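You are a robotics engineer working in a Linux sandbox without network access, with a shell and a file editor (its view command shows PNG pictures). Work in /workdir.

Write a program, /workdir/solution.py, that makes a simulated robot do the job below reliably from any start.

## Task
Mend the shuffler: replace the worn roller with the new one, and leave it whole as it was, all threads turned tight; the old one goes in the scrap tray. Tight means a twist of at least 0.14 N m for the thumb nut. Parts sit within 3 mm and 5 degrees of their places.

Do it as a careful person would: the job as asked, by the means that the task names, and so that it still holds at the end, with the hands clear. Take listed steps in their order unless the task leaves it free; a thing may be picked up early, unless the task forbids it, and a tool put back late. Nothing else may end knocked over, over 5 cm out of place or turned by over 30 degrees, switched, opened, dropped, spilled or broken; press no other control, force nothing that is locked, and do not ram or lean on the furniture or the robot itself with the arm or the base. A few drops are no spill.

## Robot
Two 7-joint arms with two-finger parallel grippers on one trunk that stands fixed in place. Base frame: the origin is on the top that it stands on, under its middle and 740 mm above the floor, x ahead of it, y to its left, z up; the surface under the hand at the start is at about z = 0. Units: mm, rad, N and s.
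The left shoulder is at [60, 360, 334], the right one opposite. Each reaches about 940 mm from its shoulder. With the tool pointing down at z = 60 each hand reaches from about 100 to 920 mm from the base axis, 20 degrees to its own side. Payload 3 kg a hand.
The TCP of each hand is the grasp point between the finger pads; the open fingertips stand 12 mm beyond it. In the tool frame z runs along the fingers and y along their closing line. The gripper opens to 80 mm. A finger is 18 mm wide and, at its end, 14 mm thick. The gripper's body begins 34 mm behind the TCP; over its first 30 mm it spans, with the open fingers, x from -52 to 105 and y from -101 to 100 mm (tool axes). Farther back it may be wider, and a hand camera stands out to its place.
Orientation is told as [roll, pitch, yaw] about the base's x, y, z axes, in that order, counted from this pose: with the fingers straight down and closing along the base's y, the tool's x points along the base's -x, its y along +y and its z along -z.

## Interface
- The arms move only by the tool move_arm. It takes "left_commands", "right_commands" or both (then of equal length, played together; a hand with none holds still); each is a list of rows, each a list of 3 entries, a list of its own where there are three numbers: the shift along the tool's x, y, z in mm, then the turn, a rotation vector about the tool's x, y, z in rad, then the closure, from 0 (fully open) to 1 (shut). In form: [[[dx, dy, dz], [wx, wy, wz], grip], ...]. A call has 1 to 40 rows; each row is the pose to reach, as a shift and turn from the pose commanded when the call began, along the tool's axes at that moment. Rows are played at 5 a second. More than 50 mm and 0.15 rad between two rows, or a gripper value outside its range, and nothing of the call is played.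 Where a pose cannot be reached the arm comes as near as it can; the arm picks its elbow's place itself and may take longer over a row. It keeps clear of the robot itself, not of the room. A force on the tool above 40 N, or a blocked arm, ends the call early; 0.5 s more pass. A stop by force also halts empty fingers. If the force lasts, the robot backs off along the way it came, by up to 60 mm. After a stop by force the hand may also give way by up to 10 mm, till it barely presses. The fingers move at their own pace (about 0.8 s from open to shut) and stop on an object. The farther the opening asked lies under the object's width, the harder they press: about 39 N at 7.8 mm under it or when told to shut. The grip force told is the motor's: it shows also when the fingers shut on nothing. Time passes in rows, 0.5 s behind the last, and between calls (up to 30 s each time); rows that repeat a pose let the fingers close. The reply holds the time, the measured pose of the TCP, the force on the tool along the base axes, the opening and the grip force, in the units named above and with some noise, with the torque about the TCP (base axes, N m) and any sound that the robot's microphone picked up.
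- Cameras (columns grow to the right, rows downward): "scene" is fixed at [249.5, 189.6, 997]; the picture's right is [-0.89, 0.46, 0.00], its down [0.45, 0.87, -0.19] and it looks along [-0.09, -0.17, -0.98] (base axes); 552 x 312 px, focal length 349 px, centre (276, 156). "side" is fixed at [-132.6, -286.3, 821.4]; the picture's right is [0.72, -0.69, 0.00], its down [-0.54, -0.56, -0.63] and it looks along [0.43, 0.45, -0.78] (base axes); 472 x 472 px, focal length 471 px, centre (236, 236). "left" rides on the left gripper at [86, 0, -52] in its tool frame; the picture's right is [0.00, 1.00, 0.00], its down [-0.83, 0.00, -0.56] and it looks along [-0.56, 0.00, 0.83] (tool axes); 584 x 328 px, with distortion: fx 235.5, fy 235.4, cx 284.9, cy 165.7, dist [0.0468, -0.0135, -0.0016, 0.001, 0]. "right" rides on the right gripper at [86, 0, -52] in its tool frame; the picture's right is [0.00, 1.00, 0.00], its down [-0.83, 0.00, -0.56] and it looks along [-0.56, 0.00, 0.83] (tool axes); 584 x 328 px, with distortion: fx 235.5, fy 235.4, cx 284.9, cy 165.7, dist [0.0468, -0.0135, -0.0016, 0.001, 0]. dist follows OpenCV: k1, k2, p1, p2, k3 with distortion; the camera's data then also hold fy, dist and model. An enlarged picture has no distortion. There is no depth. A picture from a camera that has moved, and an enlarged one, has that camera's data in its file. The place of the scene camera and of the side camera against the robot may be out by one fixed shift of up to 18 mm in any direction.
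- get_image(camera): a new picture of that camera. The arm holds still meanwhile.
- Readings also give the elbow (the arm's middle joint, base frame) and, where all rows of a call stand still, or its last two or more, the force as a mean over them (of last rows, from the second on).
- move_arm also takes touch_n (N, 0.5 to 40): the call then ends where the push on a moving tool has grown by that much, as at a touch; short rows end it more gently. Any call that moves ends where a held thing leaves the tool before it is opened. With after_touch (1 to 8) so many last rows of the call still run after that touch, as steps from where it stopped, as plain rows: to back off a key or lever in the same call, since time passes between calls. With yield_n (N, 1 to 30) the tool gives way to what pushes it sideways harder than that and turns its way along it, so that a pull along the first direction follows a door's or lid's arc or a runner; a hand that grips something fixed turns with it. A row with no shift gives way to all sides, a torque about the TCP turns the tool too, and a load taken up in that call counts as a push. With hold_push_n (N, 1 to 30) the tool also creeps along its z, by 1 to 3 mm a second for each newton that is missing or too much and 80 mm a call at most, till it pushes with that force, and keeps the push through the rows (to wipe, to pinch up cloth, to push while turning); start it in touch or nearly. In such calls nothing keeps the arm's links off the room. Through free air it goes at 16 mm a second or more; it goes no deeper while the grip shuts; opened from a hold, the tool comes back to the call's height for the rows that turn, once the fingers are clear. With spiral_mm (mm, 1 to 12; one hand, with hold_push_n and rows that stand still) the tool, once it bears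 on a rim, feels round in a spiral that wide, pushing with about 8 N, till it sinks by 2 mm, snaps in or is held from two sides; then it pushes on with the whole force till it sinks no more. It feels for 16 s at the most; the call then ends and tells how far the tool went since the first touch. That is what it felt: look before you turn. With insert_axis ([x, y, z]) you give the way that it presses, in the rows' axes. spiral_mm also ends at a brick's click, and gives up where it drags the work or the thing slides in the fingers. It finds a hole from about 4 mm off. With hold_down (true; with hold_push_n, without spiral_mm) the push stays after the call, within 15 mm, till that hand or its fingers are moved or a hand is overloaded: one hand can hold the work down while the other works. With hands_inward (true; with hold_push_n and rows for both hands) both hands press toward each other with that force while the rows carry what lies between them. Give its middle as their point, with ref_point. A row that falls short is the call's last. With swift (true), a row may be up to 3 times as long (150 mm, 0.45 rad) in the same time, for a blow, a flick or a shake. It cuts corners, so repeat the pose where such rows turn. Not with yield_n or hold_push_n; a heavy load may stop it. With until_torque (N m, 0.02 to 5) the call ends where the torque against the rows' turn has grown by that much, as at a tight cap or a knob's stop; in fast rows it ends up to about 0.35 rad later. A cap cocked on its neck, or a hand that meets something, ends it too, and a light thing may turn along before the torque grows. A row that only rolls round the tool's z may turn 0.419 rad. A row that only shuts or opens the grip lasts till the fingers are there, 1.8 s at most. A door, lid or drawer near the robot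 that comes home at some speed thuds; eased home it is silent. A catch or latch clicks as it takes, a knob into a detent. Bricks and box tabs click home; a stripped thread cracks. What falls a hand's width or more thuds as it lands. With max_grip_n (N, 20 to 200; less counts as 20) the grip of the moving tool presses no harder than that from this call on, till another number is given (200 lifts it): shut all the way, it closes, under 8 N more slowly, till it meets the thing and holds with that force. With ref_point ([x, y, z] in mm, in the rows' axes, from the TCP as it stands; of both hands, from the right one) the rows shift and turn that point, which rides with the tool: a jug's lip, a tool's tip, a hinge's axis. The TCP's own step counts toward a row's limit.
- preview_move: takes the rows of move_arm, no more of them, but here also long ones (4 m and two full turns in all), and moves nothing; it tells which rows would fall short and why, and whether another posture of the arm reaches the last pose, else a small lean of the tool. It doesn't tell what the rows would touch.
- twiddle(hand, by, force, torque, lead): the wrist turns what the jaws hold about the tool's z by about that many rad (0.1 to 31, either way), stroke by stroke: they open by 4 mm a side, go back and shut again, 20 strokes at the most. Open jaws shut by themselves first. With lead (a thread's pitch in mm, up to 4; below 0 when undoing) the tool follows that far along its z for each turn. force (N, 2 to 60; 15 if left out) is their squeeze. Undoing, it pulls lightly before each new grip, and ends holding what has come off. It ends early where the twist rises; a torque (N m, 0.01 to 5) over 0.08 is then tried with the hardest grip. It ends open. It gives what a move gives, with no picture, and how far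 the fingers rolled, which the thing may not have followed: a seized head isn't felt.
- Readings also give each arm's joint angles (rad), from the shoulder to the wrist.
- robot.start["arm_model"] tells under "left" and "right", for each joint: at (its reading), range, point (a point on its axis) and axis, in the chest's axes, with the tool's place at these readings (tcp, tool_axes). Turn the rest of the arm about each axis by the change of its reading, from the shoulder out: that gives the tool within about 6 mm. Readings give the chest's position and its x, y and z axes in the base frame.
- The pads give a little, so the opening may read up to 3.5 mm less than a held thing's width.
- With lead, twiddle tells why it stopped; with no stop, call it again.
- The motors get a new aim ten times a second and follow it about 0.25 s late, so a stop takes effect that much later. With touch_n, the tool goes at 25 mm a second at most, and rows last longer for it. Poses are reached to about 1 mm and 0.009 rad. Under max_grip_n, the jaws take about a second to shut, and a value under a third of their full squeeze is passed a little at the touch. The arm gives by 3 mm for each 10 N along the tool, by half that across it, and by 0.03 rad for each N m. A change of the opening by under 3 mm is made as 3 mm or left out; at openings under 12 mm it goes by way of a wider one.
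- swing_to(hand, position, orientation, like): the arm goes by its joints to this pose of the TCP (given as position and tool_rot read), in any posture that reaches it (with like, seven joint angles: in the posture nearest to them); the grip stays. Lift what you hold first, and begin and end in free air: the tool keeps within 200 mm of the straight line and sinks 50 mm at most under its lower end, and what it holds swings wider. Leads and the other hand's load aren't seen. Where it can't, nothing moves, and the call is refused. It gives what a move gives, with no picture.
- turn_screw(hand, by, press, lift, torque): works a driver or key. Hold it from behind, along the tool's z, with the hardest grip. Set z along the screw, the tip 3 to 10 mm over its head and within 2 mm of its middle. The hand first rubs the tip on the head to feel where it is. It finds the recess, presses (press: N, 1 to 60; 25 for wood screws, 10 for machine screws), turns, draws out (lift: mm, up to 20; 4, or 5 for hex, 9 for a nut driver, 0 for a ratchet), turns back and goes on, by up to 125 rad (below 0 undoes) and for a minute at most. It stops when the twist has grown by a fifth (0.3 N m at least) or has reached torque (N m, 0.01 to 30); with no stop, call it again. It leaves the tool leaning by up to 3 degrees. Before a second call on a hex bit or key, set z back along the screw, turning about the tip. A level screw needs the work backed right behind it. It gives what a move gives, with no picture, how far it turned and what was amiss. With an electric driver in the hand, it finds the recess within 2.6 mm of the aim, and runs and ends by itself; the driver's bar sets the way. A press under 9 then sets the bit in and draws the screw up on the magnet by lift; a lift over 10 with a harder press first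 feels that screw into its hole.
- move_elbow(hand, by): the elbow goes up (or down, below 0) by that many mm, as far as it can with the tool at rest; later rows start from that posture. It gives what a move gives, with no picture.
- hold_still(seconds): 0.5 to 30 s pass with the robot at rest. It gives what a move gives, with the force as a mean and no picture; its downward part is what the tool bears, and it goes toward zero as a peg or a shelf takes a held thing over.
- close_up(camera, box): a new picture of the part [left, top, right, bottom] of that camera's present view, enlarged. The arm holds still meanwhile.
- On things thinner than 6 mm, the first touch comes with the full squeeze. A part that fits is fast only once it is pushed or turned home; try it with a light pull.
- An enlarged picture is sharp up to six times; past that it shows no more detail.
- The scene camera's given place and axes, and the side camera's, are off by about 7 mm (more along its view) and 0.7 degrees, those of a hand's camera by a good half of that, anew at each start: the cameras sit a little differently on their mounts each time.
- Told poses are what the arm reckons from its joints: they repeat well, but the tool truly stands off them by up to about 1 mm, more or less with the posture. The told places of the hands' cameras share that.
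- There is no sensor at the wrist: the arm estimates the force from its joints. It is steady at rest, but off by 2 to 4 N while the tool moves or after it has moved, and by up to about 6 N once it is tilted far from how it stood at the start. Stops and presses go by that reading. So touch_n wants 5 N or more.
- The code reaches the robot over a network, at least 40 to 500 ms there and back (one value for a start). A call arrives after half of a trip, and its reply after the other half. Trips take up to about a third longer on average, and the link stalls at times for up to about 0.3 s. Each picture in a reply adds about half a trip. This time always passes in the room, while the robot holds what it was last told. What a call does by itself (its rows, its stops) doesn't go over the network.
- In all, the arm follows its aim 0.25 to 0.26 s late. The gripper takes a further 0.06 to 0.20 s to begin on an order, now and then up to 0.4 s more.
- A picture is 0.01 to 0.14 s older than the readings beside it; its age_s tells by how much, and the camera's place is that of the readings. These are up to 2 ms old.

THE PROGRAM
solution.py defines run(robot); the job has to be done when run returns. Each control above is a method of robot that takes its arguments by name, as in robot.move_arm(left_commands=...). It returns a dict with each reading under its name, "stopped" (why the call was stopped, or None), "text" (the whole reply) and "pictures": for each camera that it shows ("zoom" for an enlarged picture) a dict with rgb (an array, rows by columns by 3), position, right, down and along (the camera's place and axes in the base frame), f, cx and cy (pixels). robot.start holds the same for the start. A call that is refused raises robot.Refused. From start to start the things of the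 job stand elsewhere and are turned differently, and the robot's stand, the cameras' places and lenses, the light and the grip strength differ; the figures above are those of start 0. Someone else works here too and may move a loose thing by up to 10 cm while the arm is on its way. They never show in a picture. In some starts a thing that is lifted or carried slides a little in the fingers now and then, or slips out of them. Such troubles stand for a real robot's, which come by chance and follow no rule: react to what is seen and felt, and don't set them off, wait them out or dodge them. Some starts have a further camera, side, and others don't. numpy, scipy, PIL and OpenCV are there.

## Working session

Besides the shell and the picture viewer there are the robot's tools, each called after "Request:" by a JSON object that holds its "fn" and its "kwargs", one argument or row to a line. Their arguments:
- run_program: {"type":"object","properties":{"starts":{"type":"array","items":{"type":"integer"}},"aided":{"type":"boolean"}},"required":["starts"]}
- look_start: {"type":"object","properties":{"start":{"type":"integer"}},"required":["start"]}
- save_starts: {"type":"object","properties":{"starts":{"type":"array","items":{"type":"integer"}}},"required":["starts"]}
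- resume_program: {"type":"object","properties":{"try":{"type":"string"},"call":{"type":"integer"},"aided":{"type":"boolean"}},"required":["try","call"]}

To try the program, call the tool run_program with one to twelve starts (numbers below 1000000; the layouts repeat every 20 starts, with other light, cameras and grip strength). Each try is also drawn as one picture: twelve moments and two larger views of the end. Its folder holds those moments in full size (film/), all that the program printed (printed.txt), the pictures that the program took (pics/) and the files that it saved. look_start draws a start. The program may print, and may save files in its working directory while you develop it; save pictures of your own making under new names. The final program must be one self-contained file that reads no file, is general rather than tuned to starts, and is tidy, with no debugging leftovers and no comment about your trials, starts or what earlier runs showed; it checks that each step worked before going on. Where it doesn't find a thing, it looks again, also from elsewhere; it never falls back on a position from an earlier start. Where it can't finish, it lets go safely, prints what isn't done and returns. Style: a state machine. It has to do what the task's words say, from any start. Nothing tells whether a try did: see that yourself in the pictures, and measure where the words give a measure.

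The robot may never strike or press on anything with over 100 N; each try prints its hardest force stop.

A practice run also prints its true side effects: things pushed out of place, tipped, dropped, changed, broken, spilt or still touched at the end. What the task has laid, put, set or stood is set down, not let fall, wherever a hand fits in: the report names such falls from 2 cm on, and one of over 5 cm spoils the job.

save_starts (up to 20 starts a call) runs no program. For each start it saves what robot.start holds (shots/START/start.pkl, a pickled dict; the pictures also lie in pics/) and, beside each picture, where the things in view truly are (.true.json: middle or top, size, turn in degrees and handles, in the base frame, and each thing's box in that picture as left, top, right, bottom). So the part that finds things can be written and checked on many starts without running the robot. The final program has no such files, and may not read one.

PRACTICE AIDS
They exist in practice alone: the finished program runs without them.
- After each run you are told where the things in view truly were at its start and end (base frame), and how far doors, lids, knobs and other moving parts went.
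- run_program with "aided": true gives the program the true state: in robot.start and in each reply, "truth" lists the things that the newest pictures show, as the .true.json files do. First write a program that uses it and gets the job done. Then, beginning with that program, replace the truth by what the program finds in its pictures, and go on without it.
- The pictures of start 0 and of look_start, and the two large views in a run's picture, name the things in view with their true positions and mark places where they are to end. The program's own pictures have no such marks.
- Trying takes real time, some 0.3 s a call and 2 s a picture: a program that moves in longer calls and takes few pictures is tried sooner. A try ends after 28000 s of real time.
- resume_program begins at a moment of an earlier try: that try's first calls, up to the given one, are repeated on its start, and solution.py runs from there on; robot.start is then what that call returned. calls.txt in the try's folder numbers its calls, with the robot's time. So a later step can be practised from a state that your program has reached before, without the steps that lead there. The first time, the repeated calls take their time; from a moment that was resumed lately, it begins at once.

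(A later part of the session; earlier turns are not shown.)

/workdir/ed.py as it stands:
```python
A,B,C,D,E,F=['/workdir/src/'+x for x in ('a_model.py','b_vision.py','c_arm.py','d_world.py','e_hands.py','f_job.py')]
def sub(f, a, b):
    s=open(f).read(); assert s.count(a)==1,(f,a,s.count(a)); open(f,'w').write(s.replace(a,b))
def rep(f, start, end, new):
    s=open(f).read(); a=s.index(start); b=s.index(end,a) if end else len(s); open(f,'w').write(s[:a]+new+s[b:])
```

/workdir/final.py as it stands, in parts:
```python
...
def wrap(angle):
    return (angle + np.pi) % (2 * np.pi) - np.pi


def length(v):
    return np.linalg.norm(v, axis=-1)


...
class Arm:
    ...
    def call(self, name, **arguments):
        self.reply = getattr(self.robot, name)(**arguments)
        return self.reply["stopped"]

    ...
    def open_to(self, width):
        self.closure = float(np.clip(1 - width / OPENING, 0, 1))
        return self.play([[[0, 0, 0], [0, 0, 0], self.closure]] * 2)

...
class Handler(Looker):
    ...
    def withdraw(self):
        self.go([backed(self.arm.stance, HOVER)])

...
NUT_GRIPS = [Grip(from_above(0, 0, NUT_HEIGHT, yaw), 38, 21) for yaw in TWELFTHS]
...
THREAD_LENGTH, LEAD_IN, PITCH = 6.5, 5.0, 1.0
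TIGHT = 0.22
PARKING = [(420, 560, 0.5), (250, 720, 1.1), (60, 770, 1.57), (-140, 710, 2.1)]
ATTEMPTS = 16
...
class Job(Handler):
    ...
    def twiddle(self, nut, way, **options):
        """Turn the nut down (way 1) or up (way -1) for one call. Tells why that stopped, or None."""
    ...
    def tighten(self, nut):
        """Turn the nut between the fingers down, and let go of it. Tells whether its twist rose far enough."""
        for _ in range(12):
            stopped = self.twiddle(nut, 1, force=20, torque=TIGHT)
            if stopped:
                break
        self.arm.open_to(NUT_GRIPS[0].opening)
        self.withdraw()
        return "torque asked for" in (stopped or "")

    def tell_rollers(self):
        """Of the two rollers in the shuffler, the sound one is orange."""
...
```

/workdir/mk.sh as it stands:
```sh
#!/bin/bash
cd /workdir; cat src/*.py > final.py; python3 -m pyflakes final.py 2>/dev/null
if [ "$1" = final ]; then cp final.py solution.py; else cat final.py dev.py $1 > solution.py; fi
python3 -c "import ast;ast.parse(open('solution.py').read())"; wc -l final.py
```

Request:
{"fn": "resume_program", "kwargs": {
  "try": "033_start400034",
  "call": 405,
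  "aided": true
}}

```text
start 400034: the program ran to its end; ended at 1970 s after 568 calls; force stops 0; side effects: cs nut1 is still touched; picture: runs/035_start400034/film.png
truly, at the start (base frame, mm): card shuffler middle [349.0, 133.0, 46.0], turned -109.0 degrees; card feeder middle [365.0, 176.0, 90.0], turned -109.0 degrees; feed roller middle [373.0, 200.0, 69.0], turned -109.0 degrees; new roller middle [375.0, 320.0, 19.0], turned -110.0 degrees; thumb nut middle [310.0, 196.0, 91.0], turned -109.0 degrees; thumb nut middle [420.0, 158.0, 91.0], turned -109.0 degrees; worn roller middle [356.0, 153.0, 69.0], turned -109.0 degrees; scrap tray top [305.0, -150.0, 4.0], turned -90.0 degrees; leaflet middle [602.0, 237.0, 133.0], turned -101.0 degrees; roller rest middle [375.0, 321.0, 11.0], turned -110.0 degrees
truly, at the end (base frame, mm): card shuffler middle [337.0, 127.0, 46.0], turned -112.0 degrees; card feeder middle [355.0, 169.0, 90.0], turned -113.0 degrees; feed roller middle [364.0, 193.0, 69.0], turned -112.0 degrees; new roller middle [345.0, 148.0, 69.0], turned -112.0 degrees; thumb nut middle [301.0, 192.0, 91.0], turned 161.0 degrees; thumb nut middle [408.0, 148.0, 91.0], turned -102.0 degrees; worn roller middle [304.0, -149.0, 15.0], turned -117.0 degrees; scrap tray top [305.0, -150.0, 4.0], turned -90.0 degrees; roller rest middle [375.0, 321.0, 11.0], turned -110.0 degrees; leaflet middle [602.0, 237.0, 133.0], turned -101.0 degrees; scrap tray middle [305.0, -150.0, 13.0], turned -90.0 degrees
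open 1 yaw 0.401 tz mean 0.096 sd 0.047 [-112.0, 161.0, 132.0]
open -1 yaw 0.7 tz mean 0.200 sd 0.054 [-112.0, 161.0, 132.0]
open 1 yaw 0.403 tz mean 0.118 sd 0.039 [-112.0, 161.0, 132.0]
open -1 yaw 0.7 tz mean 0.188 sd 0.045 [-112.0, 161.0, 132.0]
t: 1368.1
left_position: [-140.0, 710.2, 400.3]
left_tool_rot: [0.002, 0.002, 2.1]
left_ft_force: [-1.3, 0.1, -0.8]
left_mean force: [-1.34, 0.04, -0.79]
left_torque: [-0.02, 0.02, -0.08]
left_grip_width: 79.9
left_gripper_force: 0.1
left_joint angles: [-1.318, -0.623, -0.635, 2.365, -0.367, 1.319, 0.339]
left_elbow: [-20.1, 246.0, 629.1]
right_position: [408.1, 149.1, 103.6]
right_tool_rot: [-0.003, 0.009, 0.7]
right_ft_force: [-0.8, 0.3, -2.5]
right_mean force: [-0.83, 0.43, -2.52]
right_torque: [-0.09, 0.15, 0.11]
right_grip_width: 37.1
right_gripper_force: 0.1
right_joint angles: [0.845, 0.534, 0.129, 1.955, -0.108, 0.668, 0.342]
right_elbow: [205.1, -180.0, 564.2]
chest position: [-0.0, -0.0, 334.1]
chest axes: [[1.0, 0.0, 0.0], [0.0, 1.0, 0.0], [0.0, 0.0, 1.0]]
shut 1 yaw 0.474 tz mean 0.385 sd 0.115 [-112.0, 161.0, 120.0]
shut 1 yaw 0.236 tz mean 0.499 sd 0.073 [-113.0, 161.0, 112.0]
shut 1 yaw -0.01 tz mean 0.491 sd 0.076 [-113.0, 161.0, 106.0]
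shut 1 yaw -0.258 tz mean 0.346 sd 0.070 [-113.0, 161.0, 105.0]
shut 1 yaw -0.496 tz mean 0.101 sd 0.105 [-113.0, 161.0, 106.0]
shut 1 yaw -0.73 tz mean 0.382 sd 0.103 [-113.0, 161.0, 100.0]
shut 1 yaw -0.976 tz mean 0.357 sd 0.085 [-113.0, 161.0, 96.0]
shut 1 yaw -1.225 tz mean 0.144 sd 0.081 [-113.0, 161.0, 96.0]
shut -1 yaw -0.984 tz mean -0.054 sd 0.078 [-113.0, 161.0, 102.0]
shut -1 yaw -0.745 tz mean 0.074 sd 0.096 [-113.0, 161.0, 104.0]
shut -1 yaw -0.51 tz mean 0.168 sd 0.147 [-113.0, 161.0, 105.0]
shut -1 yaw -0.27 tz mean -0.209 sd 0.117 [-113.0, 161.0, 116.0]
shut -1 yaw -0.026 tz mean -0.256 sd 0.093 [-113.0, 161.0, 131.0]
shut -1 yaw 0.218 tz mean -0.043 sd 0.105 [-113.0, 161.0, 147.0]
shut -1 yaw 0.458 tz mean 0.133 sd 0.056 [-113.0, 161.0, 161.0]
shut -1 yaw 0.702 tz mean 0.165 sd 0.103 [-113.0, 161.0, 175.0]
shut -1 yaw 0.942 tz mean 0.020 sd 0.081 [-113.0, 161.0, -171.0]
shut -1 yaw 1.182 tz mean 0.071 sd 0.040 [-113.0, 161.0, -157.0]
shut -1 yaw 1.422 tz mean 0.059 sd 0.045 [-113.0, 161.0, -144.0]
shut -1 yaw 1.663 tz mean 0.138 sd 0.065 [-113.0, 161.0, -130.0]
shut -1 yaw 1.904 tz mean 0.119 sd 0.037 [-113.0, 161.0, -116.0]
shut -1 yaw 2.147 tz mean 0.119 sd 0.053 [-113.0, 161.0, -102.0]
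```

```bash
cd /workdir; for r in 400022 400023 400026 400027 400029 400036; do echo $r $(grep "torque asked" runs/033_start$r/log.txt | grep -o "#[0-9]*" | tr '\n' ' ') grip $(grep -o "w 2[01]\.[0-9] [0-9.]*" runs/033_start$r/log.txt | awk '{print $3}' | sort -n | tail -1); done
cat > x4.py <<'E'
def run(robot):
    def truth():
        o = robot.close_up(camera='right', box=[100, 0, 480, 328])
        return [t['yaw'] for t in o.get('truth', []) if t['name'] == 'thumb nut' and length(np.array(t['centre'][:2]) - robot.start['right_position'][:2]) < 20]
    def sweep(way, n, g, step=0.012):
        tz = [robot.move_arm(right_commands=[[[0, 0, 0], [0, 0, way * step], g]] * 4)['right_torque'][2] for k in range(n)]
        return np.mean(tz)
    sweep(1, 1, 0.55, 0.3); base = sweep(-1, 25, 0.55); sweep(1, 1, 0.55, 0.14); sweep(1, 1, 0.55, 0.14); sweep(-1, 1, 0.55, 0.02)
    r = robot.move_arm(right_commands=[[[0, 0, 0], [0, 0, 0], 1]] * 3)
    print('base %.2f' % base, 'grip', r['right_gripper_force'], truth())
    print(*['%.2f %s' % (base - sweep(-1, 10, 1), truth()) for k in range(9)])
E
./mk.sh x4.py
```

```text
400022 #584 #704 grip 41.7
400023 #1090 #1143 grip 35.5
400026 #594 #650 grip 42.8
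400027 #584 #640 grip 37.7
400029 #896 #955 grip 43.5
400036 #1009 #1228 grip 46.9
1860 final.py
```

Request:
{"fn": "resume_program", "kwargs": {
  "try": "033_start400027",
  "call": 584,
  "aided": true
}}

```text
start 400027: the program ran to its end; ended at 1549 s after 130 calls; force stops 0; side effects: cs nut0 is still touched; picture: runs/036_start400027/film.png
truly, at the start (base frame, mm): card shuffler middle [293.0, 104.0, 46.0], turned -68.0 degrees; card feeder middle [275.0, 147.0, 90.0], turned -68.0 degrees; feed roller middle [266.0, 171.0, 69.0], turned -68.0 degrees; new roller middle [107.0, 204.0, 19.0], turned -78.0 degrees; thumb nut middle [221.0, 126.0, 91.0], turned -68.0 degrees; thumb nut middle [329.0, 169.0, 91.0], turned -68.0 degrees; worn roller middle [285.0, 124.0, 69.0], turned -68.0 degrees; scrap tray top [255.0, -150.0, 4.0], turned -90.0 degrees; leaflet middle [516.0, 84.0, 133.0], turned -89.0 degrees; scrap tray middle [255.0, -150.0, 13.0], turned -90.0 degrees
truly, at the end (base frame, mm): card shuffler middle [289.0, 99.0, 46.0], turned -65.0 degrees; card feeder middle [270.0, 140.0, 90.0], turned -65.0 degrees; feed roller middle [259.0, 164.0, 69.0], turned -65.0 degrees; new roller middle [279.0, 118.0, 69.0], turned 115.0 degrees; thumb nut middle [216.0, 117.0, 92.0], turned -179.0 degrees; thumb nut middle [360.0, -78.0, 12.0], turned 58.0 degrees; worn roller middle [254.0, -151.0, 15.0], turned 24.0 degrees; scrap tray top [255.0, -150.0, 4.0], turned -90.0 degrees; roller rest middle [107.0, 205.0, 11.0], turned -78.0 degrees; scrap tray middle [255.0, -150.0, 13.0], turned -90.0 degrees; leaflet middle [516.0, 84.0, 133.0], turned -89.0 degrees
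base 0.13 grip 37.1 [121.0]
0.08 [127.0] -0.01 [134.0] -0.06 [141.0] -0.08 [148.0] -0.03 [154.0] -0.11 [161.0] -0.08 [167.0] 0.05 [174.0] 0.05 [-179.0]
```

Request:
{"fn": "resume_program", "kwargs": {
  "try": "033_start400022",
  "call": 584,
  "aided": true
}}

```text
start 400022: the program ran to its end; ended at 1461 s after 130 calls; force stops 0; side effects: cs nut0 is still touched; picture: runs/037_start400022/film.png
truly, at the start (base frame, mm): card shuffler middle [389.0, 54.0, 46.0], turned -114.0 degrees; card feeder middle [408.0, 96.0, 90.0], turned -114.0 degrees; feed roller middle [418.0, 119.0, 69.0], turned -114.0 degrees; new roller middle [391.0, 243.0, 19.0], turned -103.0 degrees; thumb nut middle [355.0, 121.0, 91.0], turned -114.0 degrees; thumb nut middle [461.0, 73.0, 91.0], turned -114.0 degrees; worn roller middle [398.0, 73.0, 69.0], turned -114.0 degrees; scrap tray top [305.0, -200.0, 4.0], turned -90.0 degrees; leaflet middle [660.0, -31.0, 133.0], turned -90.0 degrees; roller rest middle [391.0, 244.0, 11.0], turned -103.0 degrees; scrap tray middle [305.0, -200.0, 13.0], turned -90.0 degrees
truly, at the end (base frame, mm): card shuffler middle [387.0, 53.0, 46.0], turned -113.0 degrees; card feeder middle [405.0, 96.0, 90.0], turned -114.0 degrees; feed roller middle [415.0, 119.0, 69.0], turned -113.0 degrees; new roller middle [395.0, 74.0, 69.0], turned -113.0 degrees; thumb nut middle [352.0, 120.0, 91.0], turned 73.0 degrees; thumb nut middle [499.0, -98.0, 12.0], turned -83.0 degrees; worn roller middle [303.0, -200.0, 15.0], turned 99.0 degrees; scrap tray top [306.0, -200.0, 4.0], turned -90.0 degrees; roller rest middle [391.0, 245.0, 11.0], turned -103.0 degrees; leaflet middle [660.0, -31.0, 133.0],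 turned -90.0 degrees; scrap tray middle [306.0, -200.0, 13.0], turned -90.0 degrees
base 0.01 grip 41.2 [15.0]
-0.04 [22.0] 0.00 [29.0] 0.10 [36.0] 0.12 [42.0] 0.04 [48.0] 0.07 [55.0] 0.06 [61.0] 0.06 [67.0] 0.04 [73.0]
```

Request:
{"fn": "resume_program", "kwargs": {
  "try": "033_start400026",
  "call": 594,
  "aided": true
}}

```text
start 400026: the program ran to its end; ended at 1538 s after 130 calls; force stops 0; side effects: cs nut0 is still touched; picture: runs/038_start400026/film.png
truly, at the start (base frame, mm): card shuffler middle [236.0, 104.0, 46.0], turned -94.0 degrees; card feeder middle [239.0, 150.0, 90.0], turned -94.0 degrees; feed roller middle [241.0, 175.0, 69.0], turned -94.0 degrees; new roller middle [253.0, 306.0, 19.0], turned -73.0 degrees; thumb nut middle [181.0, 155.0, 91.0], turned -94.0 degrees; thumb nut middle [297.0, 146.0, 91.0], turned -94.0 degrees; worn roller middle [237.0, 125.0, 69.0], turned -94.0 degrees; scrap tray top [205.0, -200.0, 4.0], turned -90.0 degrees; leaflet middle [479.0, 87.0, 133.0], turned -94.0 degrees; roller rest middle [253.0, 306.0, 11.0], turned -73.0 degrees
truly, at the end (base frame, mm): card shuffler middle [234.0, 102.0, 46.0], turned -93.0 degrees; card feeder middle [237.0, 149.0, 90.0], turned -94.0 degrees; feed roller middle [239.0, 174.0, 69.0], turned -93.0 degrees; new roller middle [236.0, 125.0, 69.0], turned -93.0 degrees; thumb nut middle [179.0, 153.0, 92.0], turned -82.0 degrees; thumb nut middle [379.0, -221.0, 12.0], turned -23.0 degrees; worn roller middle [202.0, -186.0, 15.0], turned -39.0 degrees; scrap tray top [205.0, -200.0, 4.0], turned -90.0 degrees; roller rest middle [253.0, 307.0, 11.0], turned -73.0 degrees; leaflet middle [479.0, 87.0, 133.0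], turned -94.0 degrees; scrap tray middle [205.0, -200.0, 13.0], turned -90.0 degrees
base 0.41 grip 41.8 [-144.0]
0.03 [-137.0] -0.01 [-130.0] -0.06 [-123.0] -0.06 [-116.0] -0.05 [-109.0] 0.05 [-103.0] 0.03 [-96.0] 0.01 [-89.0] 0.00 [-82.0]
```

```bash
cd /workdir; for r in 400027 400022 400026 400023; do echo $r; grep "torque asked" runs/033_start$r/log.txt | cut -c1-30; grep twiddle runs/033_start$r/calls.txt | tail -6 | tr '\n' ';'; echo; done
```

```text
400027
 1407.2    #584 twiddle {'hand
 1626.5    #640 twiddle {'hand
581 1295.2 s twiddle;584 1368.6 s twiddle;587 1407.2 s twiddle;637 1537.2 s twiddle;640 1599.6 s twiddle;643 1626.5 s twiddle;
400022
 1316.2    #584 twiddle {'hand
 1608.3    #704 twiddle {'hand
580 1227.2 s twiddle;583 1290.2 s twiddle;586 1316.2 s twiddle;701 1520.9 s twiddle;704 1582.3 s twiddle;707 1608.3 s twiddle;
400026
 1377.9    #594 twiddle {'hand
 1616.7    #650 twiddle {'hand
589 1275.5 s twiddle;592 1339.1 s twiddle;595 1377.9 s twiddle;645 1516.0 s twiddle;648 1580.1 s twiddle;651 1616.7 s twiddle;
400023
 1723.1    #1090 twiddle {'han
 1936.5    #1143 twiddle {'han
1086 1625.3 s twiddle;1089 1687.9 s twiddle;1092 1723.1 s twiddle;1139 1840.1 s twiddle;1142 1901.4 s twiddle;1145 1936.5 s twiddle;
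```

Request:
{"fn": "resume_program", "kwargs": {
  "try": "033_start400027",
  "call": 587,
  "aided": true
}}

```text
start 400027: the program ran to its end; ended at 1589 s after 130 calls; force stops 0; side effects: cs nut0 is still touched; picture: runs/039_start400027/film.png
truly, at the start (base frame, mm): card shuffler middle [293.0, 104.0, 46.0], turned -68.0 degrees; card feeder middle [275.0, 147.0, 90.0], turned -68.0 degrees; feed roller middle [266.0, 171.0, 69.0], turned -68.0 degrees; new roller middle [107.0, 204.0, 19.0], turned -78.0 degrees; thumb nut middle [221.0, 126.0, 91.0], turned -68.0 degrees; thumb nut middle [329.0, 169.0, 91.0], turned -68.0 degrees; worn roller middle [285.0, 124.0, 69.0], turned -68.0 degrees; scrap tray top [255.0, -150.0, 4.0], turned -90.0 degrees; leaflet middle [516.0, 84.0, 133.0], turned -89.0 degrees; scrap tray middle [255.0, -150.0, 13.0], turned -90.0 degrees
truly, at the end (base frame, mm): card shuffler middle [288.0, 98.0, 46.0], turned -65.0 degrees; card feeder middle [269.0, 140.0, 90.0], turned -65.0 degrees; feed roller middle [258.0, 163.0, 69.0], turned -65.0 degrees; new roller middle [279.0, 118.0, 69.0], turned 115.0 degrees; thumb nut middle [216.0, 116.0, 91.0], turned -78.0 degrees; thumb nut middle [360.0, -78.0, 12.0], turned 58.0 degrees; worn roller middle [254.0, -151.0, 15.0], turned 24.0 degrees; scrap tray top [255.0, -150.0, 4.0], turned -90.0 degrees; roller rest middle [107.0, 205.0, 11.0], turned -78.0 degrees; scrap tray middle [255.0, -150.0, 13.0], turned -90.0 degrees; leaflet middle [516.0, 84.0, 133.0], turned -89.0 degrees
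base 0.16 grip 37.1 [-122.0]
0.02 [-122.0] -0.14 [-123.0] -0.01 [-120.0] 0.17 [-113.0] -0.01 [-106.0] 0.00 [-99.0] 0.04 [-91.0] 0.08 [-84.0] 0.05 [-78.0]
```

Request:
{"fn": "resume_program", "kwargs": {
  "try": "033_start400022",
  "call": 586,
  "aided": true
}}

```text
start 400022: the program ran to its end; ended at 1486 s after 130 calls; force stops 0; side effects: cs nut0 is still touched; picture: runs/040_start400022/film.png
truly, at the start (base frame, mm): card shuffler middle [389.0, 54.0, 46.0], turned -114.0 degrees; card feeder middle [408.0, 96.0, 90.0], turned -114.0 degrees; feed roller middle [418.0, 119.0, 69.0], turned -114.0 degrees; new roller middle [391.0, 243.0, 19.0], turned -103.0 degrees; thumb nut middle [355.0, 121.0, 91.0], turned -114.0 degrees; thumb nut middle [461.0, 73.0, 91.0], turned -114.0 degrees; worn roller middle [398.0, 73.0, 69.0], turned -114.0 degrees; scrap tray top [305.0, -200.0, 4.0], turned -90.0 degrees; leaflet middle [660.0, -31.0, 133.0], turned -90.0 degrees; roller rest middle [391.0, 244.0, 11.0], turned -103.0 degrees; scrap tray middle [305.0, -200.0, 13.0], turned -90.0 degrees
truly, at the end (base frame, mm): card shuffler middle [387.0, 54.0, 46.0], turned -113.0 degrees; card feeder middle [406.0, 96.0, 90.0], turned -113.0 degrees; feed roller middle [415.0, 119.0, 69.0], turned -113.0 degrees; new roller middle [395.0, 74.0, 69.0], turned -113.0 degrees; thumb nut middle [352.0, 120.0, 91.0], turned -68.0 degrees; thumb nut middle [499.0, -98.0, 12.0], turned -83.0 degrees; worn roller middle [303.0, -200.0, 15.0], turned 99.0 degrees; roller rest middle [391.0, 245.0, 11.0], turned -103.0 degrees; leaflet middle [660.0, -31.0, 133.0], turned -90.0 degrees; scrap tray middle [306.0, -200.0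, 13.0], turned -90.0 degrees
base -0.05 grip 40.8 [-113.0]
0.01 [-112.0] -0.05 [-112.0] -0.00 [-110.0] 0.16 [-103.0] 0.01 [-96.0] -0.02 [-89.0] -0.03 [-82.0] -0.11 [-76.0] -0.08 [-68.0]
```

Request:
{"fn": "resume_program", "kwargs": {
  "try": "033_start400026",
  "call": 595,
  "aided": true
}}

```text
start 400026: the program ran to its end; ended at 1574 s after 130 calls; force stops 0; side effects: cs nut0 is still touched; picture: runs/041_start400026/film.png
truly, at the start (base frame, mm): card shuffler middle [236.0, 104.0, 46.0], turned -94.0 degrees; card feeder middle [239.0, 150.0, 90.0], turned -94.0 degrees; feed roller middle [241.0, 175.0, 69.0], turned -94.0 degrees; new roller middle [253.0, 306.0, 19.0], turned -73.0 degrees; thumb nut middle [181.0, 155.0, 91.0], turned -94.0 degrees; thumb nut middle [297.0, 146.0, 91.0], turned -94.0 degrees; worn roller middle [237.0, 125.0, 69.0], turned -94.0 degrees; scrap tray top [205.0, -200.0, 4.0], turned -90.0 degrees; leaflet middle [479.0, 87.0, 133.0], turned -94.0 degrees; roller rest middle [253.0, 306.0, 11.0], turned -73.0 degrees
truly, at the end (base frame, mm): card shuffler middle [234.0, 102.0, 46.0], turned -93.0 degrees; card feeder middle [238.0, 149.0, 90.0], turned -93.0 degrees; feed roller middle [239.0, 174.0, 69.0], turned -93.0 degrees; new roller middle [236.0, 125.0, 69.0], turned -93.0 degrees; thumb nut middle [179.0, 153.0, 91.0], turned -88.0 degrees; worn roller middle [202.0, -186.0, 15.0], turned -39.0 degrees; scrap tray top [205.0, -200.0, 4.0], turned -90.0 degrees; roller rest middle [253.0, 307.0, 11.0], turned -73.0 degrees; leaflet middle [479.0, 87.0, 133.0], turned -94.0 degrees; scrap tray middle [205.0, -200.0, 13.0], turned -90.0 degrees
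base 0.38 grip 41.9 [-133.0]
-0.08 [-133.0] -0.09 [-134.0] -0.06 [-130.0] -0.11 [-124.0] -0.10 [-116.0] -0.11 [-109.0] -0.07 [-102.0] -0.06 [-95.0] -0.04 [-88.0]
```

```bash
cd /workdir; cat > x4.py <<'E'
def run(robot):
    def truth():
        o = robot.close_up(camera='right', box=[100, 0, 480, 328])
        n = [t['yaw'] for t in o.get('truth', []) if t['name'] == 'thumb nut' and length(np.array(t['centre'][:2]) - robot.start['right_position'][:2]) < 25]
        f = [t['yaw'] for t in o.get('truth', []) if t['name'] == 'card feeder']
        return round(np.degrees(wrap(np.radians(n[0] - f[0])))) if n and f else (n, f)
    def tw(by, **k):
        r = robot.twiddle(hand='right', by=by, lead=1.0 if by > 0 else -1.0, **k)
        s = r['stopped'] or '-'
        return '%s(%.1f,%s)' % (truth(), r['fingers rolled'], 'ok' if 'asked' in s else s[:70])
    print('start', truth())
    print('ladder', *['%.2f:%s' % (T, tw(2, force=20, torque=T)) for T in (0.10, 0.14, 0.18, 0.22, 0.22, 0.26, 0.30, 0.35)], sep='\n')
    for k, T in enumerate((0.05, 0.1, 0.14, 0.22, 0.22, 0.22, 0.3, 0.3, 0.14)):
        print(tw(-1.6 - 0.13 * k, force=45), '%.2f' % T, tw(5, force=20, torque=T))
E
./mk.sh x4.py
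```

```text
1860 final.py
```

Request:
{"fn": "resume_program", "kwargs": {
  "try": "033_start400026",
  "call": 595,
  "aided": true
}}

```text
start 400026: the program ran to its end; ended at 1856 s after 53 calls; force stops 0; side effects: none; picture: runs/042_start400026/film.png
truly, at the start (base frame, mm): card shuffler middle [236.0, 104.0, 46.0], turned -94.0 degrees; card feeder middle [239.0, 150.0, 90.0], turned -94.0 degrees; feed roller middle [241.0, 175.0, 69.0], turned -94.0 degrees; new roller middle [253.0, 306.0, 19.0], turned -73.0 degrees; thumb nut middle [181.0, 155.0, 91.0], turned -94.0 degrees; thumb nut middle [297.0, 146.0, 91.0], turned -94.0 degrees; worn roller middle [237.0, 125.0, 69.0], turned -94.0 degrees; scrap tray top [205.0, -200.0, 4.0], turned -90.0 degrees; leaflet middle [479.0, 87.0, 133.0], turned -94.0 degrees; roller rest middle [253.0, 306.0, 11.0], turned -73.0 degrees
truly, at the end (base frame, mm): card shuffler middle [234.0, 101.0, 46.0], turned -93.0 degrees; card feeder middle [237.0, 147.0, 90.0], turned -93.0 degrees; feed roller middle [238.0, 172.0, 69.0], turned -93.0 degrees; new roller middle [235.0, 123.0, 69.0], turned -93.0 degrees; thumb nut middle [178.0, 151.0, 91.0], turned -130.0 degrees; worn roller middle [202.0, -186.0, 15.0], turned -39.0 degrees; scrap tray top [205.0, -200.0, 4.0], turned -90.0 degrees; roller rest middle [253.0, 307.0, 11.0], turned -73.0 degrees; leaflet middle [479.0, 87.0, 133.0], turned -94.0 degrees; scrap tray middle [205.0, -200.0, 13.0], turned -90.0 degrees
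start -39
ladder
0.10:-41(0.0,ok)
0.14:-41(0.0,ok)
0.18:-42(0.0,ok)
0.22:-43(0.0,ok)
0.22:-44(0.0,ok)
0.26:-45(1.1,ok)
0.30:-46(2.0,-)
0.35:-47(1.8,ok)
43(-1.6,-) 0.05 -26(1.1,ok)
73(-1.7,-) 0.10 -31(1.8,ok)
74(-1.9,-) 0.14 -35(1.8,ok)
78(-2.0,-) 0.22 -40(2.2,ok)
77(-2.1,-) 0.22 -43(2.2,ok)
83(-2.3,-) 0.22 -43(2.4,ok)
91(-2.4,-) 0.30 -44(2.7,ok)
100(-2.5,-) 0.30 -44(2.7,ok)
107(-2.6,-) 0.14 -37(2.7,ok)
```

```bash
cd /workdir; python3 - <<'E'
from ed import *
sub(F,'''                break
        self.arm.open_to(NUT_GRIPS[0].opening)
        self.withdraw()
        return "torque asked for" in (stopped or "")
''','''                break
        tight = "torque asked for" in (stopped or "")
        if tight:
            self.arm.call("twiddle", hand="right", by=1.5, lead=PITCH, force=20, torque=SNUG)
        self.arm.open_to(NUT_GRIPS[0].opening)
        self.withdraw()
        return tight
''')
sub(F,'TIGHT = 0.22\n','# A nut has to reach the first twist (N m), and then gets a short pull toward the second.\nTIGHT, SNUG = 0.22, 0.28\n')
E
./mk.sh; cp -r src old/src_043
```

```text
1864 final.py
```

Request:
{"fn": "run_program", "kwargs": {
  "starts": [40,41,44,45,48,50,52,53,57,58,59,51],
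  "aided": true
}}

```text
start 40: the program ran to its end; ended at 1689 s after 763 calls; force stops 0; side effects: none; picture: runs/043_start40/film.png
truly, at the start (base frame, mm): card shuffler middle [313.0, 132.0, 46.0], turned -84.0 degrees; card feeder middle [308.0, 178.0, 90.0], turned -84.0 degrees; feed roller middle [305.0, 203.0, 69.0], turned -84.0 degrees; new roller middle [296.0, 302.0, 19.0], turned -112.0 degrees; thumb nut middle [250.0, 172.0, 91.0], turned -84.0 degrees; thumb nut middle [365.0, 185.0, 91.0], turned -84.0 degrees; worn roller middle [310.0, 153.0, 69.0], turned -84.0 degrees; scrap tray top [205.0, -150.0, 4.0], turned -90.0 degrees; leaflet middle [560.0, 22.0, 133.0], turned -90.0 degrees; roller rest middle [296.0, 302.0, 11.0], turned -112.0 degrees
truly, at the end (base frame, mm): card shuffler middle [312.0, 130.0, 46.0], turned -83.0 degrees; card feeder middle [307.0, 175.0, 90.0], turned -83.0 degrees; feed roller middle [303.0, 201.0, 69.0], turned -83.0 degrees; new roller middle [310.0, 152.0, 69.0], turned -83.0 degrees; thumb nut middle [248.0, 169.0, 91.0], turned -141.0 degrees; thumb nut middle [364.0, 184.0, 91.0], turned 117.0 degrees; worn roller middle [203.0, -134.0, 15.0], turned 123.0 degrees; scrap tray top [205.0, -150.0, 4.0], turned -90.0 degrees; leaflet middle [560.0, 22.0, 133.0], turned -90.0 degrees; scrap tray middle [205.0, -150.0, 13.0], turned -90.0 degrees
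While screwing the thumb nuts tight: the thumb nut is not where it was.
While screwing the thumb nuts tight: the thumb nut does not lie as it did.
While screwing the thumb nuts tight: the arm stopped on its way: stopped in row 17 (right hand): the arm was blocked (arm near the robot's body); the commanded pose is now the measured one.
While screwing the thumb nuts tight: the fingers met something at the thumb nut.
While screwing the thumb nuts tight: the fingers met something at the thumb nut.
While screwing the thumb nuts tight: the fingers met something at the thumb nut.
While screwing the thumb nuts tight: the fingers met something at the thumb nut.
While screwing the thumb nuts tight: a thumb nut does not stand upright yet.
While screwing the thumb nuts tight: a thumb nut had to be set upright.
The shuffler is mended.

start 41: the program ran to its end; ended at 1440 s after 557 calls; force stops 0; side effects: none; picture: runs/043_start41/film.png
truly, at the start (base frame, mm): card shuffler middle [174.0, 101.0, 46.0], turned -91.0 degrees; card feeder middle [175.0, 147.0, 90.0], turned -91.0 degrees; feed roller middle [175.0, 172.0, 69.0], turned -91.0 degrees; new roller middle [265.0, 297.0, 19.0], turned -82.0 degrees; thumb nut middle [117.0, 149.0, 91.0], turned -91.0 degrees; thumb nut middle [233.0, 147.0, 91.0], turned -91.0 degrees; worn roller middle [174.0, 122.0, 69.0], turned -91.0 degrees; scrap tray top [205.0, -200.0, 4.0], turned -90.0 degrees; leaflet middle [493.0, 184.0, 133.0], turned -76.0 degrees; roller rest middle [265.0, 298.0, 11.0], turned -82.0 degrees
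truly, at the end (base frame, mm): card shuffler middle [173.0, 98.0, 46.0], turned -91.0 degrees; card feeder middle [175.0, 144.0, 90.0], turned -91.0 degrees; feed roller middle [174.0, 170.0, 69.0], turned -91.0 degrees; new roller middle [174.0, 120.0, 69.0], turned -91.0 degrees; thumb nut middle [116.0, 146.0, 91.0], turned -44.0 degrees; thumb nut middle [232.0, 144.0, 91.0], turned 178.0 degrees; worn roller middle [202.0, -185.0, 15.0], turned 139.0 degrees; scrap tray top [205.0, -200.0, 4.0], turned -90.0 degrees; leaflet middle [493.0, 184.0, 133.0], turned -76.0 degrees; scrap tray middle [205.0, -200.0, 13.0], turned -90.0 degrees
While screwing the thumb nuts tight: the thumb nut is not where it was.
While screwing the thumb nuts tight: the thumb nut does not lie as it did.
While screwing the thumb nuts tight: a thumb nut had to be set upright.
The shuffler is mended.

start 44: the program ran to its end; ended at 1255 s after 556 calls; force stops 0; side effects: none; picture: runs/043_start44/film.png
truly, at the start (base frame, mm): card shuffler middle [296.0, 141.0, 46.0], turned -113.0 degrees; card feeder middle [313.0, 183.0, 90.0], turned -113.0 degrees; feed roller middle [323.0, 207.0, 69.0], turned -113.0 degrees; new roller middle [196.0, 326.0, 19.0], turned -65.0 degrees; thumb nut middle [260.0, 207.0, 91.0], turned -113.0 degrees; thumb nut middle [367.0, 162.0, 91.0], turned -113.0 degrees; worn roller middle [304.0, 161.0, 69.0], turned -113.0 degrees; scrap tray top [305.0, -100.0, 4.0], turned -90.0 degrees; leaflet middle [598.0, 173.0, 133.0], turned -99.0 degrees; roller rest middle [196.0, 327.0, 11.0], turned -65.0 degrees
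truly, at the end (base frame, mm): card shuffler middle [294.0, 140.0, 46.0], turned -112.0 degrees; card feeder middle [312.0, 182.0, 90.0], turned -112.0 degrees; feed roller middle [321.0, 206.0, 69.0], turned -112.0 degrees; new roller middle [302.0, 161.0, 69.0], turned -112.0 degrees; thumb nut middle [258.0, 205.0, 91.0], turned 129.0 degrees; thumb nut middle [366.0, 162.0, 91.0], turned -110.0 degrees; worn roller middle [305.0, -99.0, 15.0], turned -110.0 degrees; scrap tray top [305.0, -100.0, 4.0], turned -90.0 degrees; scrap tray middle [305.0, -100.0, 13.0], turned -90.0 degrees
The shuffler is mended.

start 45: the program ran to its end; ended at 1363 s after 431 calls; force stops 0; side effects: none; picture: runs/043_start45/film.png
truly, at the start (base frame, mm): card shuffler middle [268.0, 117.0, 46.0], turned -116.0 degrees; card feeder middle [288.0, 159.0, 90.0], turned -116.0 degrees; feed roller middle [300.0, 182.0, 69.0], turned -116.0 degrees; new roller middle [361.0, 333.0, 19.0], turned -57.0 degrees; thumb nut middle [237.0, 185.0, 91.0], turned -116.0 degrees; thumb nut middle [341.0, 134.0, 91.0], turned -116.0 degrees; worn roller middle [278.0, 137.0, 69.0], turned -116.0 degrees; scrap tray top [305.0, -150.0, 4.0], turned -90.0 degrees; leaflet middle [544.0, -20.0, 133.0], turned -84.0 degrees; roller rest middle [361.0, 334.0, 11.0], turned -57.0 degrees; scrap tray middle [305.0, -150.0, 13.0], turned -90.0 degrees
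truly, at the end (base frame, mm): card shuffler middle [266.0, 115.0, 46.0], turned -116.0 degrees; card feeder middle [287.0, 156.0, 90.0], turned -116.0 degrees; feed roller middle [298.0, 180.0, 69.0], turned -116.0 degrees; new roller middle [276.0, 135.0, 69.0], turned -116.0 degrees; thumb nut middle [235.0, 183.0, 91.0], turned 95.0 degrees; thumb nut middle [339.0, 132.0, 91.0], turned 156.0 degrees; worn roller middle [305.0, -149.0, 15.0], turned -117.0 degrees; scrap tray top [305.0, -150.0, 4.0], turned -90.0 degrees; leaflet middle [544.0, -20.0, 133.0], turned -84.0 degrees; scrap tray middle [305.0, -150.0, 13.0], turned -90.0 degrees
The shuffler is mended.

start 48: the program ran to its end; ended at 1405 s after 453 calls; force stops 0; side effects: none; picture: runs/043_start48/film.png
truly, at the start (base frame, mm): card shuffler middle [172.0, 52.0, 46.0], turned -80.0 degrees; card feeder middle [164.0, 97.0, 90.0], turned -80.0 degrees; feed roller middle [160.0, 122.0, 69.0], turned -80.0 degrees; new roller middle [354.0, 311.0, 19.0], turned -125.0 degrees; thumb nut middle [107.0, 88.0, 91.0], turned -80.0 degrees; thumb nut middle [221.0, 108.0, 91.0], turned -80.0 degrees; worn roller middle [169.0, 73.0, 69.0], turned -80.0 degrees; scrap tray top [392.0, 46.0, 4.0], turned -45.0 degrees; leaflet middle [616.0, 146.0, 133.0], turned -95.0 degrees; roller rest middle [354.0, 312.0, 11.0], turned -125.0 degrees; scrap tray middle [392.0, 46.0, 13.0], turned -45.0 degrees
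truly, at the end (base frame, mm): card shuffler middle [170.0, 47.0, 46.0], turned -78.0 degrees; card feeder middle [161.0, 92.0, 90.0], turned -78.0 degrees; feed roller middle [155.0, 117.0, 69.0], turned -78.0 degrees; new roller middle [166.0, 69.0, 69.0], turned -78.0 degrees; thumb nut middle [104.0, 81.0, 91.0], turned 14.0 degrees; thumb nut middle [217.0, 105.0, 91.0], turned -150.0 degrees; worn roller middle [392.0, 46.0, 15.0], turned -129.0 degrees; scrap tray top [392.0, 46.0, 4.0], turned -45.0 degrees; scrap tray middle [392.0, 46.0, 13.0], turned -45.0 degrees
While putting the worn roller in the scrap tray: the scrap tray is not where it was.
The shuffler is mended.

start 50: the program ran to its end; ended at 1258 s after 439 calls; force stops 0; side effects: none; picture: runs/043_start50/film.png
truly, at the start (base frame, mm): card shuffler middle [243.0, 47.0, 46.0], turned -72.0 degrees; card feeder middle [228.0, 91.0, 90.0], turned -72.0 degrees; feed roller middle [220.0, 115.0, 69.0], turned -72.0 degrees; new roller middle [358.0, 271.0, 19.0], turned -56.0 degrees; thumb nut middle [173.0, 74.0, 91.0], turned -72.0 degrees; thumb nut middle [283.0, 110.0, 91.0], turned -72.0 degrees; worn roller middle [236.0, 68.0, 69.0], turned -72.0 degrees; scrap tray top [255.0, -200.0, 4.0], turned -90.0 degrees; leaflet middle [542.0, -23.0, 133.0], turned -75.0 degrees; roller rest middle [358.0, 271.0, 11.0], turned -56.0 degrees
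truly, at the end (base frame, mm): card shuffler middle [241.0, 40.0, 46.0], turned -68.0 degrees; card feeder middle [224.0, 83.0, 90.0], turned -68.0 degrees; feed roller middle [214.0, 107.0, 69.0], turned -68.0 degrees; new roller middle [233.0, 61.0, 69.0], turned -68.0 degrees; thumb nut middle [169.0, 62.0, 91.0], turned 160.0 degrees; thumb nut middle [277.0, 105.0, 91.0], turned -137.0 degrees; worn roller middle [253.0, -185.0, 15.0], turned 130.0 degrees; scrap tray top [255.0, -200.0, 4.0], turned -90.0 degrees; leaflet middle [542.0, -23.0, 133.0], turned -75.0 degrees; scrap tray middle [255.0, -200.0, 13.0], turned -90.0 degrees
The shuffler is mended.

start 52: the program ran to its end; ended at 1854 s after 490 calls; force stops 0; side effects: none; picture: runs/043_start52/film.png
truly, at the start (base frame, mm): card shuffler middle [220.0, 149.0, 46.0], turned -18.0 degrees; card feeder middle [176.0, 163.0, 90.0], turned -18.0 degrees; feed roller middle [152.0, 171.0, 69.0], turned -18.0 degrees; new roller middle [344.0, 323.0, 19.0], turned -85.0 degrees; thumb nut middle [157.0, 108.0, 91.0], turned -18.0 degrees; thumb nut middle [193.0, 219.0, 91.0], turned -18.0 degrees; worn roller middle [199.0, 156.0, 69.0], turned -18.0 degrees; scrap tray top [305.0, -150.0, 4.0], turned -90.0 degrees; leaflet middle [558.0, 179.0, 133.0], turned -100.0 degrees; roller rest middle [344.0, 324.0, 11.0], turned -85.0 degrees; scrap tray middle [305.0, -150.0, 13.0], turned -90.0 degrees
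truly, at the end (base frame, mm): card shuffler middle [215.0, 140.0, 46.0], turned -15.0 degrees; card feeder middle [171.0, 152.0, 90.0], turned -15.0 degrees; feed roller middle [146.0, 158.0, 69.0], turned -15.0 degrees; new roller middle [193.0, 145.0, 69.0], turned -15.0 degrees; thumb nut middle [155.0, 95.0, 91.0], turned 78.0 degrees; thumb nut middle [184.0, 208.0, 91.0], turned -159.0 degrees; worn roller middle [304.0, -150.0, 15.0], turned -27.0 degrees; scrap tray top [305.0, -150.0, 4.0], turned -90.0 degrees; scrap tray middle [305.0, -150.0, 13.0], turned -90.0 degrees
While measuring the shuffler: the arm stopped on its way: the arm fell short.
The shuffler is mended.

start 53: the program ran to its end; ended at 1250 s after 445 calls; force stops 0; side effects: none; picture: runs/043_start53/film.png
truly, at the start (base frame, mm): card shuffler middle [322.0, 86.0, 46.0], turned -139.0 degrees; card feeder middle [357.0, 116.0, 90.0], turned -139.0 degrees; feed roller middle [376.0, 133.0, 69.0], turned -139.0 degrees; new roller middle [241.0, 268.0, 19.0], turned -109.0 degrees; thumb nut middle [319.0, 161.0, 91.0], turned -139.0 degrees; thumb nut middle [396.0, 74.0, 91.0], turned -139.0 degrees; worn roller middle [338.0, 100.0, 69.0], turned -139.0 degrees; scrap tray top [255.0, -200.0, 4.0], turned -90.0 degrees; leaflet middle [587.0, -69.0, 133.0], turned -84.0 degrees; roller rest middle [241.0, 269.0, 11.0], turned -109.0 degrees
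truly, at the end (base frame, mm): card shuffler middle [320.0, 84.0, 46.0], turned -139.0 degrees; card feeder middle [355.0, 113.0, 90.0], turned -139.0 degrees; feed roller middle [374.0, 131.0, 69.0], turned -139.0 degrees; new roller middle [336.0, 98.0, 69.0], turned -139.0 degrees; thumb nut middle [317.0, 158.0, 91.0], turned 132.0 degrees; thumb nut middle [393.0, 71.0, 91.0], turned 75.0 degrees; worn roller middle [252.0, -184.0, 15.0], turned -47.0 degrees; scrap tray top [255.0, -200.0, 4.0], turned -90.0 degrees; leaflet middle [587.0, -69.0, 133.0], turned -84.0 degrees; scrap tray middle [255.0, -200.0, 13.0], turned -90.0 degrees
The shuffler is mended.

start 57: the program ran to its end; ended at 1327 s after 444 calls; force stops 0; side effects: none; picture: runs/043_start57/film.png
truly, at the start (base frame, mm): card shuffler middle [286.0, 81.0, 46.0], turned -82.0 degrees; card feeder middle [279.0, 127.0, 90.0], turned -82.0 degrees; feed roller middle [276.0, 152.0, 69.0], turned -82.0 degrees; new roller middle [232.0, 259.0, 19.0], turned -125.0 degrees; thumb nut middle [222.0, 120.0, 91.0], turned -82.0 degrees; thumb nut middle [337.0, 136.0, 91.0], turned -82.0 degrees; worn roller middle [283.0, 103.0, 69.0], turned -82.0 degrees; scrap tray top [205.0, -200.0, 4.0], turned -90.0 degrees; leaflet middle [545.0, -39.0, 133.0], turned -93.0 degrees
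truly, at the end (base frame, mm): card shuffler middle [284.0, 79.0, 46.0], turned -81.0 degrees; card feeder middle [278.0, 124.0, 90.0], turned -81.0 degrees; feed roller middle [273.0, 150.0, 69.0], turned -81.0 degrees; new roller middle [281.0, 101.0, 69.0], turned -81.0 degrees; thumb nut middle [220.0, 116.0, 91.0], turned -47.0 degrees; thumb nut middle [334.0, 134.0, 91.0], turned -1.0 degrees; worn roller middle [201.0, -186.0, 15.0], turned 139.0 degrees; scrap tray top [205.0, -200.0, 4.0], turned -90.0 degrees; leaflet middle [545.0, -39.0, 133.0], turned -93.0 degrees; scrap tray middle [205.0, -200.0, 13.0], turned -90.0 degrees
The shuffler is mended.

start 58: the program ran to its end; ended at 1378 s after 615 calls; force stops 0; side effects: none; picture: runs/043_start58/film.png
truly, at the start (base frame, mm): card shuffler middle [308.0, 166.0, 46.0], turned -118.0 degrees; card feeder middle [330.0, 207.0, 90.0], turned -118.0 degrees; feed roller middle [342.0, 229.0, 69.0], turned -118.0 degrees; new roller middle [194.0, 418.0, 19.0], turned -118.0 degrees; thumb nut middle [279.0, 235.0, 91.0], turned -118.0 degrees; thumb nut middle [381.0, 180.0, 91.0], turned -118.0 degrees; worn roller middle [318.0, 185.0, 69.0], turned -118.0 degrees; scrap tray top [305.0, -50.0, 4.0], turned -90.0 degrees; leaflet middle [585.0, 95.0, 133.0], turned -105.0 degrees; roller rest middle [194.0, 418.0, 11.0], turned -118.0 degrees; scrap tray middle [305.0, -50.0, 13.0], turned -90.0 degrees
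truly, at the end (base frame, mm): card shuffler middle [307.0, 165.0, 46.0], turned -119.0 degrees; card feeder middle [330.0, 205.0, 90.0], turned -119.0 degrees; feed roller middle [341.0, 228.0, 69.0], turned -119.0 degrees; new roller middle [318.0, 185.0, 69.0], turned -118.0 degrees; thumb nut middle [279.0, 234.0, 91.0], turned -55.0 degrees; thumb nut middle [381.0, 178.0, 91.0], turned -85.0 degrees; worn roller middle [305.0, -50.0, 15.0], turned -16.0 degrees; scrap tray top [305.0, -50.0, 4.0], turned -90.0 degrees; scrap tray middle [305.0, -50.0, 13.0], turned -90.0 degrees; leaflet middle [585.0, 95.0, 133.0], turned -105.0 degrees
While putting the worn roller in the scrap tray: the scrap tray is not where it was.
The shuffler is mended.

start 59: the program ran to its end; ended at 1387 s after 483 calls; force stops 0; side effects: none; picture: runs/043_start59/film.png
truly, at the start (base frame, mm): card shuffler middle [348.0, 36.0, 46.0], turned -118.0 degrees; card feeder middle [370.0, 76.0, 90.0], turned -118.0 degrees; feed roller middle [382.0, 99.0, 69.0], turned -118.0 degrees; new roller middle [324.0, 254.0, 19.0], turned -67.0 degrees; thumb nut middle [319.0, 104.0, 91.0], turned -118.0 degrees; thumb nut middle [421.0, 50.0, 91.0], turned -118.0 degrees; worn roller middle [358.0, 55.0, 69.0], turned -118.0 degrees; scrap tray top [255.0, -200.0, 4.0], turned -90.0 degrees; leaflet middle [576.0, 68.0, 133.0], turned -90.0 degrees; roller rest middle [324.0, 255.0, 11.0], turned -67.0 degrees
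truly, at the end (base frame, mm): card shuffler middle [345.0, 34.0, 46.0], turned -117.0 degrees; card feeder middle [367.0, 74.0, 90.0], turned -117.0 degrees; feed roller middle [378.0, 98.0, 69.0], turned -117.0 degrees; new roller middle [355.0, 54.0, 69.0], turned -118.0 degrees; thumb nut middle [315.0, 103.0, 91.0], turned -12.0 degrees; thumb nut middle [418.0, 49.0, 91.0], turned -85.0 degrees; worn roller middle [253.0, -185.0, 15.0], turned 130.0 degrees; scrap tray top [255.0, -200.0, 4.0], turned -90.0 degrees; leaflet middle [576.0, 68.0, 133.0], turned -90.0 degrees; scrap tray middle [255.0, -200.0, 13.0], turned -90.0 degrees
While screwing the thumb nuts tight: the thumb nut is not seen in its place.
The shuffler is mended.

start 51: the program ran to its end; ended at 1377 s after 490 calls; force stops 0; side effects: none; picture: runs/043_start51/film.png
truly, at the start (base frame, mm): card shuffler middle [277.0, 42.0, 46.0], turned -26.0 degrees; card feeder middle [236.0, 62.0, 90.0], turned -26.0 degrees; feed roller middle [213.0, 73.0, 69.0], turned -26.0 degrees; new roller middle [273.0, 275.0, 19.0], turned -62.0 degrees; thumb nut middle [210.0, 11.0, 91.0], turned -26.0 degrees; thumb nut middle [260.0, 115.0, 91.0], turned -26.0 degrees; worn roller middle [258.0, 52.0, 69.0], turned -26.0 degrees; scrap tray top [305.0, -200.0, 4.0], turned -90.0 degrees; leaflet middle [607.0, 22.0, 133.0], turned -92.0 degrees; scrap tray middle [305.0, -200.0, 13.0], turned -90.0 degrees; roller rest middle [273.0, 276.0, 11.0], turned -62.0 degrees
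truly, at the end (base frame, mm): card shuffler middle [267.0, 25.0, 46.0], turned -26.0 degrees; card feeder middle [226.0, 46.0, 90.0], turned -26.0 degrees; feed roller middle [203.0, 57.0, 69.0], turned -26.0 degrees; new roller middle [247.0, 36.0, 69.0], turned -26.0 degrees; thumb nut middle [199.0, -6.0, 91.0], turned 67.0 degrees; thumb nut middle [250.0, 98.0, 91.0], turned -84.0 degrees; worn roller middle [303.0, -200.0, 15.0], turned 99.0 degrees; scrap tray top [305.0, -200.0, 4.0], turned -90.0 degrees; scrap tray middle [305.0, -200.0, 13.0], turned -90.0 degrees; leaflet middle [607.0, 22.0, 133.0], turned -92.0 degrees
While putting the card feeder back: the card feeder is not where it was.
While putting the card feeder back: the arm stopped on its way: the arm fell short.
The shuffler is mended.
```

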